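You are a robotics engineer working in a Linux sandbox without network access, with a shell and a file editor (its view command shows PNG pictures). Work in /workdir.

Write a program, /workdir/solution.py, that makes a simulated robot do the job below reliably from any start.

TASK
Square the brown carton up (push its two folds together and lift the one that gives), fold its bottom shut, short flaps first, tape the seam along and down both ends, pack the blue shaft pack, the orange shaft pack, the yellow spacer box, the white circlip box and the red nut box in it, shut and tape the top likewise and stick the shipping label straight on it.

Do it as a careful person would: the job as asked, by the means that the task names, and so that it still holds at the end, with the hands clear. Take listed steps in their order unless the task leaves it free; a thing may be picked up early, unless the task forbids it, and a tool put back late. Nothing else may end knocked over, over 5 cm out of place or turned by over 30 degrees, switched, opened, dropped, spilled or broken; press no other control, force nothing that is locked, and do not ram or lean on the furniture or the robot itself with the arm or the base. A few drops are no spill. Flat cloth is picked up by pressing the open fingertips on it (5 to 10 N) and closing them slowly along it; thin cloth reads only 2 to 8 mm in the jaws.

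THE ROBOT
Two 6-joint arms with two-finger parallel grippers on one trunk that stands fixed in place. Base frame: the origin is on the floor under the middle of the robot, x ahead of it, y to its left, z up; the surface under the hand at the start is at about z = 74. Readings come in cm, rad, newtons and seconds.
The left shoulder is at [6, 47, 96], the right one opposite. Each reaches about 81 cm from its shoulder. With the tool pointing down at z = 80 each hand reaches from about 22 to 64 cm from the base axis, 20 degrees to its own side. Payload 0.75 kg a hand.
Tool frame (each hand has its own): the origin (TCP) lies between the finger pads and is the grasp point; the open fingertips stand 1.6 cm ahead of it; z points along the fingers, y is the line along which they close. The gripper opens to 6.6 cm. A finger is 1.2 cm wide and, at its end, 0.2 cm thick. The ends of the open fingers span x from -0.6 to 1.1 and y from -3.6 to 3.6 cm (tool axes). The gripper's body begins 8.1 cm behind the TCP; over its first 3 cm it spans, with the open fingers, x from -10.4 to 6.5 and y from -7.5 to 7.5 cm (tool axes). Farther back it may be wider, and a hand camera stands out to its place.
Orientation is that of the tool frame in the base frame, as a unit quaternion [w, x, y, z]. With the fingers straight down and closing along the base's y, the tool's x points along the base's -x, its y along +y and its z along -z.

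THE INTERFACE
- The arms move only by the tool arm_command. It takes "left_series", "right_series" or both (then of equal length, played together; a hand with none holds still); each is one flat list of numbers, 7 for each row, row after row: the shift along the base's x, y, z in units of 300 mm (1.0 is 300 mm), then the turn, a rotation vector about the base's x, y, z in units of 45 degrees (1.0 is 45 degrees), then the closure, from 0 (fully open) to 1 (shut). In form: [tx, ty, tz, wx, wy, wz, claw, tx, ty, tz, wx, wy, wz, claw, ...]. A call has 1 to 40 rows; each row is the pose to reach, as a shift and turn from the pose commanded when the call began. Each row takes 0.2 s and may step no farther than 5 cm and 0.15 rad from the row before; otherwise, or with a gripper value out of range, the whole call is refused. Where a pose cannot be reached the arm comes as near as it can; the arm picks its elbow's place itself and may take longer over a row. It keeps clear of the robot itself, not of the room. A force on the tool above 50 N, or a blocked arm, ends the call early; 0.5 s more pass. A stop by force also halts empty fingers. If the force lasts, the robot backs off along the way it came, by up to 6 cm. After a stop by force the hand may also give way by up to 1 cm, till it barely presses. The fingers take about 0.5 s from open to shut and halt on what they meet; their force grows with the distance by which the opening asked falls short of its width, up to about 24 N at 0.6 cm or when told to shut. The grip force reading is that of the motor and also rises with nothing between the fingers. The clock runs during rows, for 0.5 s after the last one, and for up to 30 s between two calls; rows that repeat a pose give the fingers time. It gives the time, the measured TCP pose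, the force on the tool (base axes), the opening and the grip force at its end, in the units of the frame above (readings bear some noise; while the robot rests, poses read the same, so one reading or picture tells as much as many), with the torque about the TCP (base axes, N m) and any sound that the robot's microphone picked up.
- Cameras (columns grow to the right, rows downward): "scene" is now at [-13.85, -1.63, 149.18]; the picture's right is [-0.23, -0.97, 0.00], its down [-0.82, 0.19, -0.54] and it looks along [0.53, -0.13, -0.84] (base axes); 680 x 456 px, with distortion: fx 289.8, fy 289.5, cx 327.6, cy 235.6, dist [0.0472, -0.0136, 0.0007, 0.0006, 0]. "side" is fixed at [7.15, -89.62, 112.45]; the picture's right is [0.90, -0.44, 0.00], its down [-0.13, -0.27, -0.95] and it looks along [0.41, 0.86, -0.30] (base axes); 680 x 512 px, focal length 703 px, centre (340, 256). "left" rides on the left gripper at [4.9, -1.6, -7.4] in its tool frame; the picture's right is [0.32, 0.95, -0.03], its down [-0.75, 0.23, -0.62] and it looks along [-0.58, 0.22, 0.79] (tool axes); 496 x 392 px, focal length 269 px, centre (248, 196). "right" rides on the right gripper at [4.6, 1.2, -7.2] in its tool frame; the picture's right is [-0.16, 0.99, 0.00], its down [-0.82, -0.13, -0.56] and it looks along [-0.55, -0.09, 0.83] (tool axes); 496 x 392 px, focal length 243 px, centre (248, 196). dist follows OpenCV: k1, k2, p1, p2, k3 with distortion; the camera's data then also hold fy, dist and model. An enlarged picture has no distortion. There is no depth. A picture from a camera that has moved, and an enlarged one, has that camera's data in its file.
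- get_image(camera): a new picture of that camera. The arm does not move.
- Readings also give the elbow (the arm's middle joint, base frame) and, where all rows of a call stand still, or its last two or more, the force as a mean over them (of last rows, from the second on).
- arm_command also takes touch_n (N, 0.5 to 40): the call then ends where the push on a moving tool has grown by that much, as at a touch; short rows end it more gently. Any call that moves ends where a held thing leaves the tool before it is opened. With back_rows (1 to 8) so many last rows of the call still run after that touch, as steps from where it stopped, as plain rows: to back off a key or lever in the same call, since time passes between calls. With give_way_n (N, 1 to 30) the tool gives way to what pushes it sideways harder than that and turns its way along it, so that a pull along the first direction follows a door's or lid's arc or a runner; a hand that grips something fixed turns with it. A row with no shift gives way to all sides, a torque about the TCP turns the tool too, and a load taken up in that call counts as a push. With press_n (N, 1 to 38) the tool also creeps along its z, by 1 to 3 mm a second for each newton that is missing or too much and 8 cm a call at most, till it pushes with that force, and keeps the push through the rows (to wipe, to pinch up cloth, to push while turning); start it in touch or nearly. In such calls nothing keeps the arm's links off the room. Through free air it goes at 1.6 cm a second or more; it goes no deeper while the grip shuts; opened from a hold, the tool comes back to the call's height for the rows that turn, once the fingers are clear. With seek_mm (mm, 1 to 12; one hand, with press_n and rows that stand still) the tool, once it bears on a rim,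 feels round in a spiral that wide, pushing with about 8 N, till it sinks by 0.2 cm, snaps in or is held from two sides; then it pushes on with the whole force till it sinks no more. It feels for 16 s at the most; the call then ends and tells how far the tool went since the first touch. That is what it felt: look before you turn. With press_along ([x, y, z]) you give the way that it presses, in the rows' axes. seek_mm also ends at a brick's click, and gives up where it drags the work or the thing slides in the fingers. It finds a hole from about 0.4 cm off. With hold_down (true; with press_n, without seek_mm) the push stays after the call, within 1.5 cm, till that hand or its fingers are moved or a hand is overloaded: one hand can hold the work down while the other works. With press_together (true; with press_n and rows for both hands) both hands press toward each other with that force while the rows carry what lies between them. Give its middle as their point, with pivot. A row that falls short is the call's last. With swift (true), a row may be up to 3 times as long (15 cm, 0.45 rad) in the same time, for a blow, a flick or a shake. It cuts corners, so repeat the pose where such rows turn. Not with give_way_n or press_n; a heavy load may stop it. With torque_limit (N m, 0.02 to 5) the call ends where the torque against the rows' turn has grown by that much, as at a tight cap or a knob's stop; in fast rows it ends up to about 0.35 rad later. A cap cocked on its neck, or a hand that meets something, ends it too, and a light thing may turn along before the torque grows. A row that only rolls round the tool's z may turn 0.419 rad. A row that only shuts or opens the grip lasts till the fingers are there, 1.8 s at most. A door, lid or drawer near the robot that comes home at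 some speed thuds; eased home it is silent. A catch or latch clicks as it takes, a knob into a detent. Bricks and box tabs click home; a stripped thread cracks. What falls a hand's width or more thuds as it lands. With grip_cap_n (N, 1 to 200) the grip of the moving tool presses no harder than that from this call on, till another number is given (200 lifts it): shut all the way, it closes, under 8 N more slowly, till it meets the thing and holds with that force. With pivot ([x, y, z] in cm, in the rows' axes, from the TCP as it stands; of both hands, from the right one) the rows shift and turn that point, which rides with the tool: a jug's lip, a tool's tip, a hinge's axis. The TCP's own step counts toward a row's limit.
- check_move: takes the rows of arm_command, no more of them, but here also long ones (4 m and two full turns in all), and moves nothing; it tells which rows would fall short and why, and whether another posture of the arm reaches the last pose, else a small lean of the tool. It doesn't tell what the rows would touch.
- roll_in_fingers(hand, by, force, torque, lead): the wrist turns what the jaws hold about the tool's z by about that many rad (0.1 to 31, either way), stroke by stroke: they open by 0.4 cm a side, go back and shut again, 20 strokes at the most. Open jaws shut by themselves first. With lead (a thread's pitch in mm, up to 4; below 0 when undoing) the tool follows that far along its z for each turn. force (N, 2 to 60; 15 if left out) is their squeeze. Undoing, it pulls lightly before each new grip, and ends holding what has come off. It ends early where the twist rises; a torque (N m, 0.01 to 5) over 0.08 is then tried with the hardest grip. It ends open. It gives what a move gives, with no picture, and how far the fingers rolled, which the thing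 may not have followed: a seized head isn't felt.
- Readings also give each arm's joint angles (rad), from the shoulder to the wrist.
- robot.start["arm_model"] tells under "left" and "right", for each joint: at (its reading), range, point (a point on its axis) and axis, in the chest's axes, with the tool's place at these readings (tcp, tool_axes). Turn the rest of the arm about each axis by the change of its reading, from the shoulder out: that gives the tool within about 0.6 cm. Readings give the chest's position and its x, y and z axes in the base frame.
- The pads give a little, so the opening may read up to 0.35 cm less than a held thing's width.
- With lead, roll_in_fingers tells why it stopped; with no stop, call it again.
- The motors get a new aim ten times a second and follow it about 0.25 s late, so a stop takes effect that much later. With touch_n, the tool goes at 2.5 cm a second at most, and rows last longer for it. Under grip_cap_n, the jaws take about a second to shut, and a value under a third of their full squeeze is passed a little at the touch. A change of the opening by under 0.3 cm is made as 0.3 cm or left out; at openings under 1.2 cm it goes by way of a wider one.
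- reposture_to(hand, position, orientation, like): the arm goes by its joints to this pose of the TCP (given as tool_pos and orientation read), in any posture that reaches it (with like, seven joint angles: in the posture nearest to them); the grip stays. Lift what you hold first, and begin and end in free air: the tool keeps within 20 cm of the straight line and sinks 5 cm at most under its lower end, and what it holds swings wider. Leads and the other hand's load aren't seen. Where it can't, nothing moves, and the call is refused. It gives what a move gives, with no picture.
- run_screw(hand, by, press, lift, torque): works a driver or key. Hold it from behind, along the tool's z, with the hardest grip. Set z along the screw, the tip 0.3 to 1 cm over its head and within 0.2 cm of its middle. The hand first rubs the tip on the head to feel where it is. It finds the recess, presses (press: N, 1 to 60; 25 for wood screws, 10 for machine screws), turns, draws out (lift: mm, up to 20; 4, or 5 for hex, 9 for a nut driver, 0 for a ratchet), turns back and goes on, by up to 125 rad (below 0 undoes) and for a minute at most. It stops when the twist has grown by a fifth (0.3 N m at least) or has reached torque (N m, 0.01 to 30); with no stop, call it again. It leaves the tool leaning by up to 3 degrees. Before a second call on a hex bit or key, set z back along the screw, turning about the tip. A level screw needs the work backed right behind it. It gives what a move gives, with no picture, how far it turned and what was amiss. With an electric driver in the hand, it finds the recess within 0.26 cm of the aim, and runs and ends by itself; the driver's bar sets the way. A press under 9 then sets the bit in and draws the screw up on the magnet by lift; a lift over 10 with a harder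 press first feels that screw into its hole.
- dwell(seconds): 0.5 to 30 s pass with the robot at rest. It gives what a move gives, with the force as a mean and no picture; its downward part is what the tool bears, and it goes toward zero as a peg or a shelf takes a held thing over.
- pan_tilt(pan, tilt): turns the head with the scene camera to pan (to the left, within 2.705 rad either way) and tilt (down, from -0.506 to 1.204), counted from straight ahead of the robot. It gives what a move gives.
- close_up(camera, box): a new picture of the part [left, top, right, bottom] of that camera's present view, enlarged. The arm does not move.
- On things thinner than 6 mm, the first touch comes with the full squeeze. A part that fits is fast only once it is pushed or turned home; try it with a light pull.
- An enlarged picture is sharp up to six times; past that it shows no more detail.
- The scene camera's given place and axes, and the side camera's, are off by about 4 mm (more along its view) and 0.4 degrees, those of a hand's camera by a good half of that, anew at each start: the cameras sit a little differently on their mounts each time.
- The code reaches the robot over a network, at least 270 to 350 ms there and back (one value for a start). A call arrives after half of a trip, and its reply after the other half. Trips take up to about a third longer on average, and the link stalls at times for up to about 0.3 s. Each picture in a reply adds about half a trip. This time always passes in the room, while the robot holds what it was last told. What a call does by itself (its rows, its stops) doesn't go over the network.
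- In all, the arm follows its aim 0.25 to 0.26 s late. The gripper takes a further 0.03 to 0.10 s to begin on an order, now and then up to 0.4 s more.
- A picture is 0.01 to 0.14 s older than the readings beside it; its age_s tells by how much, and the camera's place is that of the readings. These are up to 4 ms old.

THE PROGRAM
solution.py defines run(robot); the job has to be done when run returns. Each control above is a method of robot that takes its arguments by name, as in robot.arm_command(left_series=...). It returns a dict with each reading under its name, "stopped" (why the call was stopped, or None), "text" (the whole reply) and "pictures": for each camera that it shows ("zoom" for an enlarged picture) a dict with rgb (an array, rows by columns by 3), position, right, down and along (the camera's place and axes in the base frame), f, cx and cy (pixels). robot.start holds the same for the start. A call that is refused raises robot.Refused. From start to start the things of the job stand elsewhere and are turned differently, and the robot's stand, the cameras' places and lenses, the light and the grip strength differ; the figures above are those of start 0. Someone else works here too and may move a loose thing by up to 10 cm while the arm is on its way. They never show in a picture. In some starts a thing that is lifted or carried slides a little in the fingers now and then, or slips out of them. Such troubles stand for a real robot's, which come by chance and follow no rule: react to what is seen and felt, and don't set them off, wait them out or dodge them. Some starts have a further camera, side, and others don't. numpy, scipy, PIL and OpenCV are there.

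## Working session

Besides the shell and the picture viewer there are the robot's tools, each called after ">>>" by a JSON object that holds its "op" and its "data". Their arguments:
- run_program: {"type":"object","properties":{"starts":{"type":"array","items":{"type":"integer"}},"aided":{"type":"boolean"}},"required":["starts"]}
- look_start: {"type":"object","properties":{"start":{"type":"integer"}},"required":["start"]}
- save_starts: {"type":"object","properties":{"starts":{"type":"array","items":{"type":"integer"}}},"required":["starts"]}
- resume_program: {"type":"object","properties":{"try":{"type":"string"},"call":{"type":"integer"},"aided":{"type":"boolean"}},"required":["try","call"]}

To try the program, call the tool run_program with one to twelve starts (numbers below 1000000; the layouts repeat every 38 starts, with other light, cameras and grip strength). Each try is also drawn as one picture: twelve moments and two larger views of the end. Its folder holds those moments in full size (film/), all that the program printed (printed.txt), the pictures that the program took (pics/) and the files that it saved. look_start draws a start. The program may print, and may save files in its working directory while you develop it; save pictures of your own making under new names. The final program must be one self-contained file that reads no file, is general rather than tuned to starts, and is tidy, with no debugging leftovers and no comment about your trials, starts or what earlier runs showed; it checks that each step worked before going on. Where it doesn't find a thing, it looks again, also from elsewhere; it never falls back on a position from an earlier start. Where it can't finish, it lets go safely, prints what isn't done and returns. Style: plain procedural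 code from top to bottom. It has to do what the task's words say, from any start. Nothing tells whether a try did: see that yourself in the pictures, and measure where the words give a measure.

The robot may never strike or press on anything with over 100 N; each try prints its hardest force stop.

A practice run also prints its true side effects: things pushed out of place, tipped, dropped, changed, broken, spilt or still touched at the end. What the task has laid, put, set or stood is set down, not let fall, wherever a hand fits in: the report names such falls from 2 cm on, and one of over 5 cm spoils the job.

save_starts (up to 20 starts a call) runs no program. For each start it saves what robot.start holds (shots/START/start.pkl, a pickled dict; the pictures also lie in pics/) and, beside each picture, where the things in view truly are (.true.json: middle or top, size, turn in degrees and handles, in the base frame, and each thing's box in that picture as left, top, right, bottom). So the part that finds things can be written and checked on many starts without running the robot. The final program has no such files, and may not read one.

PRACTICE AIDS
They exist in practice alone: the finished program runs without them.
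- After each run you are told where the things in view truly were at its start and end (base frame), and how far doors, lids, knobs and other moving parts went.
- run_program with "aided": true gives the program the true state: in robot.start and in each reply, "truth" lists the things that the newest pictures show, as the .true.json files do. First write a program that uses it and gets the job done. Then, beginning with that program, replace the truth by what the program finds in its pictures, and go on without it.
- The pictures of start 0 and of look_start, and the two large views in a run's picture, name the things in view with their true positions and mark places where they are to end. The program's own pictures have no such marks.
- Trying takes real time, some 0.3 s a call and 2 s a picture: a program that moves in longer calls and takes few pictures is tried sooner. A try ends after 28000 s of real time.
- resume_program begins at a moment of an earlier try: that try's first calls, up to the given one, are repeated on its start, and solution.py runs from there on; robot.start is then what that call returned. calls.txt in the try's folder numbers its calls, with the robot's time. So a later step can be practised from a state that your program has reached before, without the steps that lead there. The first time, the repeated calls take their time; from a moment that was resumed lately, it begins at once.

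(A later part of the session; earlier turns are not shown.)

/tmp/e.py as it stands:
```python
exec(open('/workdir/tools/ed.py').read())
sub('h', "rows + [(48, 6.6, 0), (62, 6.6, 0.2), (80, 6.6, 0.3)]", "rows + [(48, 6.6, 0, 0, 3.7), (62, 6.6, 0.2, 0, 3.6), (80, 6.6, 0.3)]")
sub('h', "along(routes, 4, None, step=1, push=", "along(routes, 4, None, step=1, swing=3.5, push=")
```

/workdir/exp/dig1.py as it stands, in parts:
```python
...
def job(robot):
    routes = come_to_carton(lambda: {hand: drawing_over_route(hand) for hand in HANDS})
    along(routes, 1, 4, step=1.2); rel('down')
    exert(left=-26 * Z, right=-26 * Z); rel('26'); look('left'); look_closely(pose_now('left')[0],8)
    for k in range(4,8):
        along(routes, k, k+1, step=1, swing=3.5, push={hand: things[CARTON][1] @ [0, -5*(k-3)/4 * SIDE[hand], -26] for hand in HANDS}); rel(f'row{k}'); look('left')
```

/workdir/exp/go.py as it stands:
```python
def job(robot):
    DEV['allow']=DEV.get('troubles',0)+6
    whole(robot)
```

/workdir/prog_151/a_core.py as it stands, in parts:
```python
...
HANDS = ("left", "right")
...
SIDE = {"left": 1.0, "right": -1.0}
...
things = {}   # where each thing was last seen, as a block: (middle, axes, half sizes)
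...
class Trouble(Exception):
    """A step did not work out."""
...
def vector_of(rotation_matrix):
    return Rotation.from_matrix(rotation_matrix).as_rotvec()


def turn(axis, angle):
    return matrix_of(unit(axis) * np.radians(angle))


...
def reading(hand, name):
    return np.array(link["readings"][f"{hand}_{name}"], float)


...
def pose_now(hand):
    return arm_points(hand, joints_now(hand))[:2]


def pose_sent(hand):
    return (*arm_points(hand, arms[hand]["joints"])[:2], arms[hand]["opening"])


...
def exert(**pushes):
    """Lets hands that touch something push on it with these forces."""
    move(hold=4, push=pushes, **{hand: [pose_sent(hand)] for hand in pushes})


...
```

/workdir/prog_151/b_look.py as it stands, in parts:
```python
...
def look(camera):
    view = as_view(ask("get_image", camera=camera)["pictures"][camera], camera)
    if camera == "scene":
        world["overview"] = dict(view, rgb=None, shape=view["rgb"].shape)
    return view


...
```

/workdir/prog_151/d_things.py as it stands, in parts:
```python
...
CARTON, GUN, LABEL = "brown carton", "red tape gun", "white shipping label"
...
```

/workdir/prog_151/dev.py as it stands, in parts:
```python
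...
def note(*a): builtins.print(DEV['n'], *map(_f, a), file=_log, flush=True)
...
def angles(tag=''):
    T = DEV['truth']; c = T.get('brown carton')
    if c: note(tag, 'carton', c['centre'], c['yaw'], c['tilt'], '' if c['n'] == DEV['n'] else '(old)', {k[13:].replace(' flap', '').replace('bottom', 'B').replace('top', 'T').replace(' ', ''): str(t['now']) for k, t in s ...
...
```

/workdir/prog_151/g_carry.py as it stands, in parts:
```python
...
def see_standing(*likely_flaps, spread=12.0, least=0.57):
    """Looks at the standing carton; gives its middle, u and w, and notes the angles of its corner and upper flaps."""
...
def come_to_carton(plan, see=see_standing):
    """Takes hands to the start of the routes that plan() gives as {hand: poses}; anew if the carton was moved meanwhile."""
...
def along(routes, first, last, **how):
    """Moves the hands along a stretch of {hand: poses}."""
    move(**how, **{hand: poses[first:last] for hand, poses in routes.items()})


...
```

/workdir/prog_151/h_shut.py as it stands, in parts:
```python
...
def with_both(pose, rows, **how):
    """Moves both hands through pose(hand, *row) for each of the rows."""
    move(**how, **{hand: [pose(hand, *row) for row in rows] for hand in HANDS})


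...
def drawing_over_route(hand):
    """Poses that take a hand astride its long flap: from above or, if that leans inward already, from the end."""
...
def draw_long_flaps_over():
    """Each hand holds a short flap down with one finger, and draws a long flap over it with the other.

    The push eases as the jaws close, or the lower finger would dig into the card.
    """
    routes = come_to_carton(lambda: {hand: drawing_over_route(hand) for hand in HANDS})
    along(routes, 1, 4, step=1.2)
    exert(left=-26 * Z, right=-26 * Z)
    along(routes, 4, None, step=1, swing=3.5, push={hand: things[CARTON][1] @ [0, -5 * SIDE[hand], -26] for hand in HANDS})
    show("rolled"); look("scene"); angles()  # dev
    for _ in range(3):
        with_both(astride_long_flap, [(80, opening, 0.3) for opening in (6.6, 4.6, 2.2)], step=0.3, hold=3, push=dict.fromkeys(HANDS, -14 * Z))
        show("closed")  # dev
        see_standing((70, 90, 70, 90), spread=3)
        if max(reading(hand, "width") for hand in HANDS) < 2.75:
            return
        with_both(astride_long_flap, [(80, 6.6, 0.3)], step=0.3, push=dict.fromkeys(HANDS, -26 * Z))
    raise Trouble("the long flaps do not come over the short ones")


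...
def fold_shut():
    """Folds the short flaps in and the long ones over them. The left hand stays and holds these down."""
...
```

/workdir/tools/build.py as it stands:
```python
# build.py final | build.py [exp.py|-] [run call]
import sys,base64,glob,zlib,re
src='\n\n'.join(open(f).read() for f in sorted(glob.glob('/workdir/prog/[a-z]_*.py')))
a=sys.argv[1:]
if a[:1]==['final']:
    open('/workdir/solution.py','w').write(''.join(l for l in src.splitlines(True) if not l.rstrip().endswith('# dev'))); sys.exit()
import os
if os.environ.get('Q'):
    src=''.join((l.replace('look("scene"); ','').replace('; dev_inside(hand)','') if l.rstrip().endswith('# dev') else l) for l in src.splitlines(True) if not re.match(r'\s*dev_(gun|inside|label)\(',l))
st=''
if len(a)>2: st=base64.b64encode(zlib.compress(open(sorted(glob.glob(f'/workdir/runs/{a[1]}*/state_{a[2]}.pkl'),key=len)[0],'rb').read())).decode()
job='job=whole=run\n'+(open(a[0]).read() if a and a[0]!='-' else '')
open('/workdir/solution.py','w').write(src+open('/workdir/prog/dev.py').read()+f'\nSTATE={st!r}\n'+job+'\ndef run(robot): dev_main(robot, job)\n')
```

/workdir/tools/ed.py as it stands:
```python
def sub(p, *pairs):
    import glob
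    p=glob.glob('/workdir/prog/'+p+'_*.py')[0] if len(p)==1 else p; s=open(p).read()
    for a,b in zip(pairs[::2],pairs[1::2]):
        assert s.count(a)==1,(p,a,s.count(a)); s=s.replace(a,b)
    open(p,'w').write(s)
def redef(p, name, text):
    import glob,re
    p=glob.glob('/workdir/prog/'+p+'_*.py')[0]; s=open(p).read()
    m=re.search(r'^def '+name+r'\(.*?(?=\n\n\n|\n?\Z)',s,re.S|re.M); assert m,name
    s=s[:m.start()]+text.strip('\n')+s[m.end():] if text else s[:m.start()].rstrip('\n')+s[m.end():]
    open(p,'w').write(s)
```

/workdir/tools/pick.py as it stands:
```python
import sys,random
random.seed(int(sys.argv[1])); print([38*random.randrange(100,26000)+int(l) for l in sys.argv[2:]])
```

```bash
cd /workdir && cat > exp/dig2.py <<'E'
def rel(tag):
    look('scene'); angles(tag); M,B,_=things[CARTON]; o=[]
    for h in HANDS:
        p,R=pose_now(h); pc,Rc,_=pose_sent(h); A=B@turn(Z,180*(h=='left'))
        o+=[h[0],'dp',((p-pc)@A).round(1),'roll',np.degrees(vector_of(Rc.T@R))[2].round(1),'F',(reading(h,'wrist_force')@A).round(0),'w',reading(h,'width')]
    note('   ',*o)
def draw_long_flaps_over():
    routes = come_to_carton(lambda: {hand: drawing_over_route(hand) for hand in HANDS})
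    along(routes, 1, 4, step=1.2)
    exert(left=-P * Z, right=-P * Z); rel('pushed')
    along(routes, 4, None, step=1, swing=3.5, push={hand: things[CARTON][1] @ [0, -S * SIDE[hand], -P] for hand in HANDS}); rel('rolled')
    for _ in range(3):
        with_both(astride_long_flap, [(80, opening, 0.3) for opening in (6.6, 4.6, 2.2)], step=0.3, hold=3, push=dict.fromkeys(HANDS, -C * Z))
        rel("closed")
        see_standing((70, 90, 70, 90), spread=3)
        if max(reading(hand, "width") for hand in HANDS) < 2.75:
            return
        with_both(astride_long_flap, [(80, 6.6, 0.3)], step=0.3, push=dict.fromkeys(HANDS, -P * Z))
    raise Trouble("the long flaps do not come over the short ones")
def job(robot):
    fold_shut(); look('scene'); angles('end')
E
(echo 'P,S,C=8,3,8'; cat exp/dig2.py) > /tmp/e.py; python3 tools/build.py /tmp/e.py 151_start289338 236
```

```text
(no output)
```

>>> {"op": "resume_program", "data": {"try": "151_start289338", "call": 236, "aided": true}}

```text
start 289338: the program ran to its end; ended at 638 s after 47 calls; force stops 0; side effects: ct carton back bottom is still touched; ct carton front bottom is still touched; picture: runs/153_start289338/film.png
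truly, at the start (base frame, cm): brown carton middle [35.9, -2.7, 74.3], turned -94.0 degrees; blue shaft pack middle [57.8, -25.1, 75.3], turned -98.0 degrees; brown carton inside top [31.5, -2.4, 82.5], turned -94.0 degrees; orange shaft pack middle [67.7, 14.0, 75.3], turned 170.0 degrees; yellow spacer box middle [52.2, 26.2, 75.8], turned 72.0 degrees; white circlip box middle [33.4, 34.5, 75.8], turned -105.0 degrees; red nut box middle [48.3, 16.9, 75.8], turned -128.0 degrees; shipping label middle [64.1, 26.7, 81.4], turned -105.0 degrees; brown carton left wall middle [36.3, 2.8, 75.0], turned to 2.0 degrees (shut 90.0, open 0.0); brown carton front bottom flap middle [26.8, -2.1, 74.3], turned to 0.0 degrees (shut 90.0, open 0.0); brown carton left bottom flap middle [27.5, 3.4, 75.0], turned to 0.0 degrees (shut 90.0, open 0.0); brown carton front top flap middle [45.0, -3.3, 74.3], turned to 0.0 degrees (shut 90.0, open 0.0); brown carton back wall middle [34.9, -18.6, 75.3], turned to 178.0 degrees (shut 90.0, open 0.0); brown carton left top flap middle [45.0, 2.3, 75.0], turned to 0.0 degrees (shut 90.0, open 0.0); brown carton back bottom flap middle [25.8, -18.1, 75.3], turned to 0.0 degrees (shut 90.0, open 0.0); brown carton back top flap middle [44.0, -19.2, 75.3], turned to 0.0 degrees (shut 90.0, open 0.0)
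truly, at the end (base frame, cm): brown carton middle [31.2, -20.6, 87.3], turned -50.0 degrees; blue shaft pack middle [57.8, -25.1, 75.3], turned -98.0 degrees; brown carton inside top [37.5, -15.4, 91.7], turned -50.0 degrees; orange shaft pack middle [67.7, 14.0, 75.3], turned 170.0 degrees; yellow spacer box middle [52.2, 26.2, 75.8], turned 72.0 degrees; white circlip box middle [33.4, 34.5, 75.8], turned -105.0 degrees; red nut box middle [31.4, 25.7, 75.8], turned 89.0 degrees; shipping label middle [64.1, 26.7, 81.4], turned -105.0 degrees; brown carton left bottom flap middle [31.3, -7.7, 91.9], turned to 90.0 degrees (shut 90.0, open 0.0); brown carton left wall middle [28.5, -4.6, 87.3], turned to 92.3 degrees (shut 90.0, open 0.0); brown carton back bottom flap middle [40.2, -12.3, 92.3], turned to 90.3 degrees (shut 90.0, open 0.0); brown carton front bottom flap middle [34.3, -18.0, 92.3], turned to 90.3 degrees (shut 90.0, open 0.0); brown carton back wall middle [43.4, -9.7, 87.3], turned to 87.7 degrees (shut 90.0, open 0.0); brown carton left top flap middle [28.5, -4.6, 78.5], turned to -0.0 degrees (shut 90.0, open 0.0); brown carton right bottom flap middle [43.3, -22.7, 92.0], turned to 90.0 degrees (shut 90.0, open 0.0); brown carton back top flap middle [43.3, -9.7, 78.1], turned to 0.8 degrees (shut 90.0, open 0.0)
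truly, parts that move: brown carton left wall turns from 90 (shut) to 0 (open) degrees: 2 at the start, 2 to 92.3 on the way, 92.3 at the end; brown carton front bottom flap turns from 90 (shut) to 0 (open) degrees: 0 at the start, 0 to 90.3 on the way, 90.3 at the end; brown carton left bottom flap turns from 90 (shut) to 0 (open) degrees: 0 at the start, 0 to 104.2 on the way, 90 at the end; brown carton front top flap turns from 90 (shut) to 0 (open) degrees: 0 at the start, 0 to 0 on the way, 0 at the end; brown carton back wall turns from 90 (shut) to 0 (open) degrees: 178 at the start, 87.7 to 178 on the way, 87.7 at the end; brown carton left top flap turns from 90 (shut) to 0 (open) degrees: 0 at the start, 0 to 0 on the way, -0 at the end; brown carton back bottom flap turns from 90 (shut) to 0 (open) degrees: 0 at the start, 0 to 90.3 on the way, 90.3 at the end; brown carton back top flap turns from 90 (shut) to 0 (open) degrees: 0 at the start, 0 to 0.8 on the way, 0.8 at the end
```

```bash
cd /workdir && cut -c1-200 runs/153_start289338/log.txt
```

```text
239 carton fit [ 37.48 -16.57 -52.11  89.12   0.07  44.2    0.82  55.  ] 0.82 0.72
239  carton (31.10 -21.60 87.30) -52.00 90  {leftB:52.3 rightB:56.7}
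242 shorts carton (31.10 -21.50 87.30) -52.00 90  {leftB:104.2 rightB:110.4}
242 creased l p [32.32 -9.86 91.37] dp [ 0.24 -0.11  0.68] dR [-0.7 -0.4 -0.2] F [ 0.8 -1.6  6.9] w 5.58
242 creased r p [ 42.63 -23.47  90.97] dp [-0.13  0.18  0.28] dR [-0.  0. -0.] F [1.6 2.5 6.7] w 5.64
243 CKPT creased t 554.40 cpu 0.80
246 carton fit [ 37.48 -16.56 -51.86  88.99   0.05  44.19   0.8   55.  ] 0.84 0.82
246  carton (31.20 -21.60 87.30) -52.00 90  {leftB:56.6 rightB:60.5}
249 pushed carton (31.60 -21.40 87.30) -49.00 90  {backwall:92.5 leftB:99.0 leftwall:87.5 rightB:101.5 rightwall:87.5}
249     l dp [-0.2 -0.5  0.8] roll -1.30 F [-3. -3. 15.] w 6.51 r dp [0.  0.4 0.8] roll -2.40 F [-1. -9. 16.] w 6.48
251 rolled carton (31.30 -21.10 87.30) -54.00 90  {backB:35.3 frontB:37.6 leftB:93.2 rightB:94.3}
251     l dp [-0.2 -1.  -0.1] roll -3.30 F [ 8. -8. 11.] w 6.48 r dp [-0.   0.  -0.1] roll -1.90 F [ -2. -12.   7.] w 6.51
253 closed carton (31.40 -21.30 87.30) -51.00 90  {backB:65.6 backwall:87.7 frontB:66.0 leftwall:92.3 rightwall:92.3}
253     l dp [-0.2  0.1  0.4] roll -0.60 F [-13.   2.   7.] w 2.76 r dp [-1.   0.5  0.4] roll -2.20 F [-14.  -6.  11.] w 2.46
254 carton fit [ 37.34 -15.86 -51.37  92.27  66.16  90.02  53.47  90.  ] 0.84 0.64
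254  carton (31.40 -21.30 87.30) -51.00 90  {backB:65.6 backwall:87.7 frontB:66.0 leftwall:92.3 rightwall:92.3}
257 closed carton (31.50 -21.00 87.30) -51.00 90  {backB:65.0 backwall:87.7 frontB:64.4 leftwall:92.3 rightwall:92.3}
257     l dp [-0.3 -0.3  0.4] roll -0.80 F [-13.  -1.   2.] w 2.55 r dp [-0.9  0.2  0.4] roll -2.10 F [-11.  -5.  11.] w 2.61
258 carton fit [ 37.32 -15.66 -50.81  91.65  63.7   90.    53.76  90.  ] 0.89 0.68
258  carton (31.50 -21.00 87.30) -51.00 90  {backB:65.0 backwall:87.7 frontB:64.5 leftwall:92.3 rightwall:92.3}
258 CKPT  t 584.30 cpu 2.03
261 carton fit [ 37.27 -15.52 -50.54  91.44  36.33  88.    52.81  90.  ] 0.86 0.65
261  carton (31.50 -20.90 87.30) -51.00 90  {backB:68.4 backwall:87.7 frontB:35.8 leftB:92.9 leftwall:92.3 rightwall:92.3}
261 leaving r p [ 40.95 -26.07  95.33] dp [ 0.    0.02 -0.03] dR [-0.3  0.2  0. ] F [-11.   -0.7   0.3] w 6.6
261 behind right 0.10
263 carton fit [ 37.27 -15.53 -50.5   91.56  36.43  88.    51.82  90.  ] 0.86 0.68
263  carton (31.50 -20.90 87.30) -51.00 90  {backB:68.4 backwall:87.7 frontB:35.6 leftB:92.9 leftwall:92.3 rightwall:92.3}
266 astride carton (31.40 -20.90 87.30) -51.00 90  {backB:68.4 backwall:87.7 frontB:70.6 leftB:93.0 leftwall:92.3 rightwall:92.3}
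266 astride r p [ 39.88 -18.17  94.76] dp [-0.08  0.32  0.61] dR [ 0.7  0.2 -0.4] F [ 2.  -0.1 10.5] w 6.6
269 carton fit [ 37.01 -15.18 -50.07  91.41  68.54  87.89  50.78  90.  ] 0.89 0.58
269  carton (31.20 -20.60 87.30) -50.00 90  {backB:65.7 backwall:87.7 frontB:70.2 leftwall:92.3 rightwall:92.3}
269 leaving l p [33.14 -4.85 94.23] dp [ 0.01  0.01 -0.22] dR [ 0.5 -0.1 -0. ] F [ 4.6 -9.  -4.1] w 4.5
269 behind left 0.46
271 fork out carton (31.20 -20.60 87.30) -50.00 90  {backB:65.7 backwall:87.7 frontB:70.2 leftwall:92.3 rightwall:92.3}
273 held r p [ 39.44 -17.71  92.91] dp [-0.14  0.53  0.27] dR [ 1.2  0.1 -0.3] F [ 2.1  0.8 17.9] w 6.6
274 carton fit [ 36.97 -15.15 -50.08  92.08  90.    90.    90.    90.  ] 0.89 0.66
274  carton (31.20 -20.60 87.30) -50.00 90  {backwall:87.7 leftwall:92.3 rightwall:92.3}
276 carton fit [ 36.98 -15.14 -50.19  92.16  90.    90.    90.    90.  ] 0.88 0.64
276  carton (31.20 -20.60 87.30) -50.00 90  {backwall:87.7 leftwall:92.3 rightwall:92.3}
278 held l p [30.01 -6.65 92.4 ] dp [ 0.1   0.06 -0.15] dR [0.1 0.1 0.3] F [ 0.7 -2.4 25.1] w 5.07
282 carton fit [ 37.   -15.14 -50.21  91.99  90.    90.    90.    90.  ] 0.82 0.65
282  carton (31.20 -20.60 87.30) -50.00 90  {backwall:87.7 leftwall:92.3}
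283 end carton (31.20 -20.60 87.30) -50.00 90  {backwall:87.7 leftwall:92.3}
283 CKPT end t 636.50 cpu 6.36
```

```bash
cd /workdir
python3 - <<'E'
exec(open('/workdir/tools/ed.py').read())
sub('h','exert(left=-26 * Z, right=-26 * Z)','exert(left=-16 * Z, right=-16 * Z)','[0, -5 * SIDE[hand], -26]','[0, -4 * SIDE[hand], -16]',
 'push=dict.fromkeys(HANDS, -14 * Z)','push=dict.fromkeys(HANDS, -12 * Z)','push=dict.fromkeys(HANDS, -26 * Z)','push=dict.fromkeys(HANDS, -16 * Z)',
 'The push eases as the jaws close, or the lower finger would dig into the card.','The push keeps the carton from turning; under a harder one the lower finger would dig into the card.')
E
python3 tools/build.py exp/go.py; Q=1 python3 tools/build.py exp/go.py; python3 tools/pick.py 778 1 3 7 10
```

```text
[56773, 440385, 163749, 952138]
```

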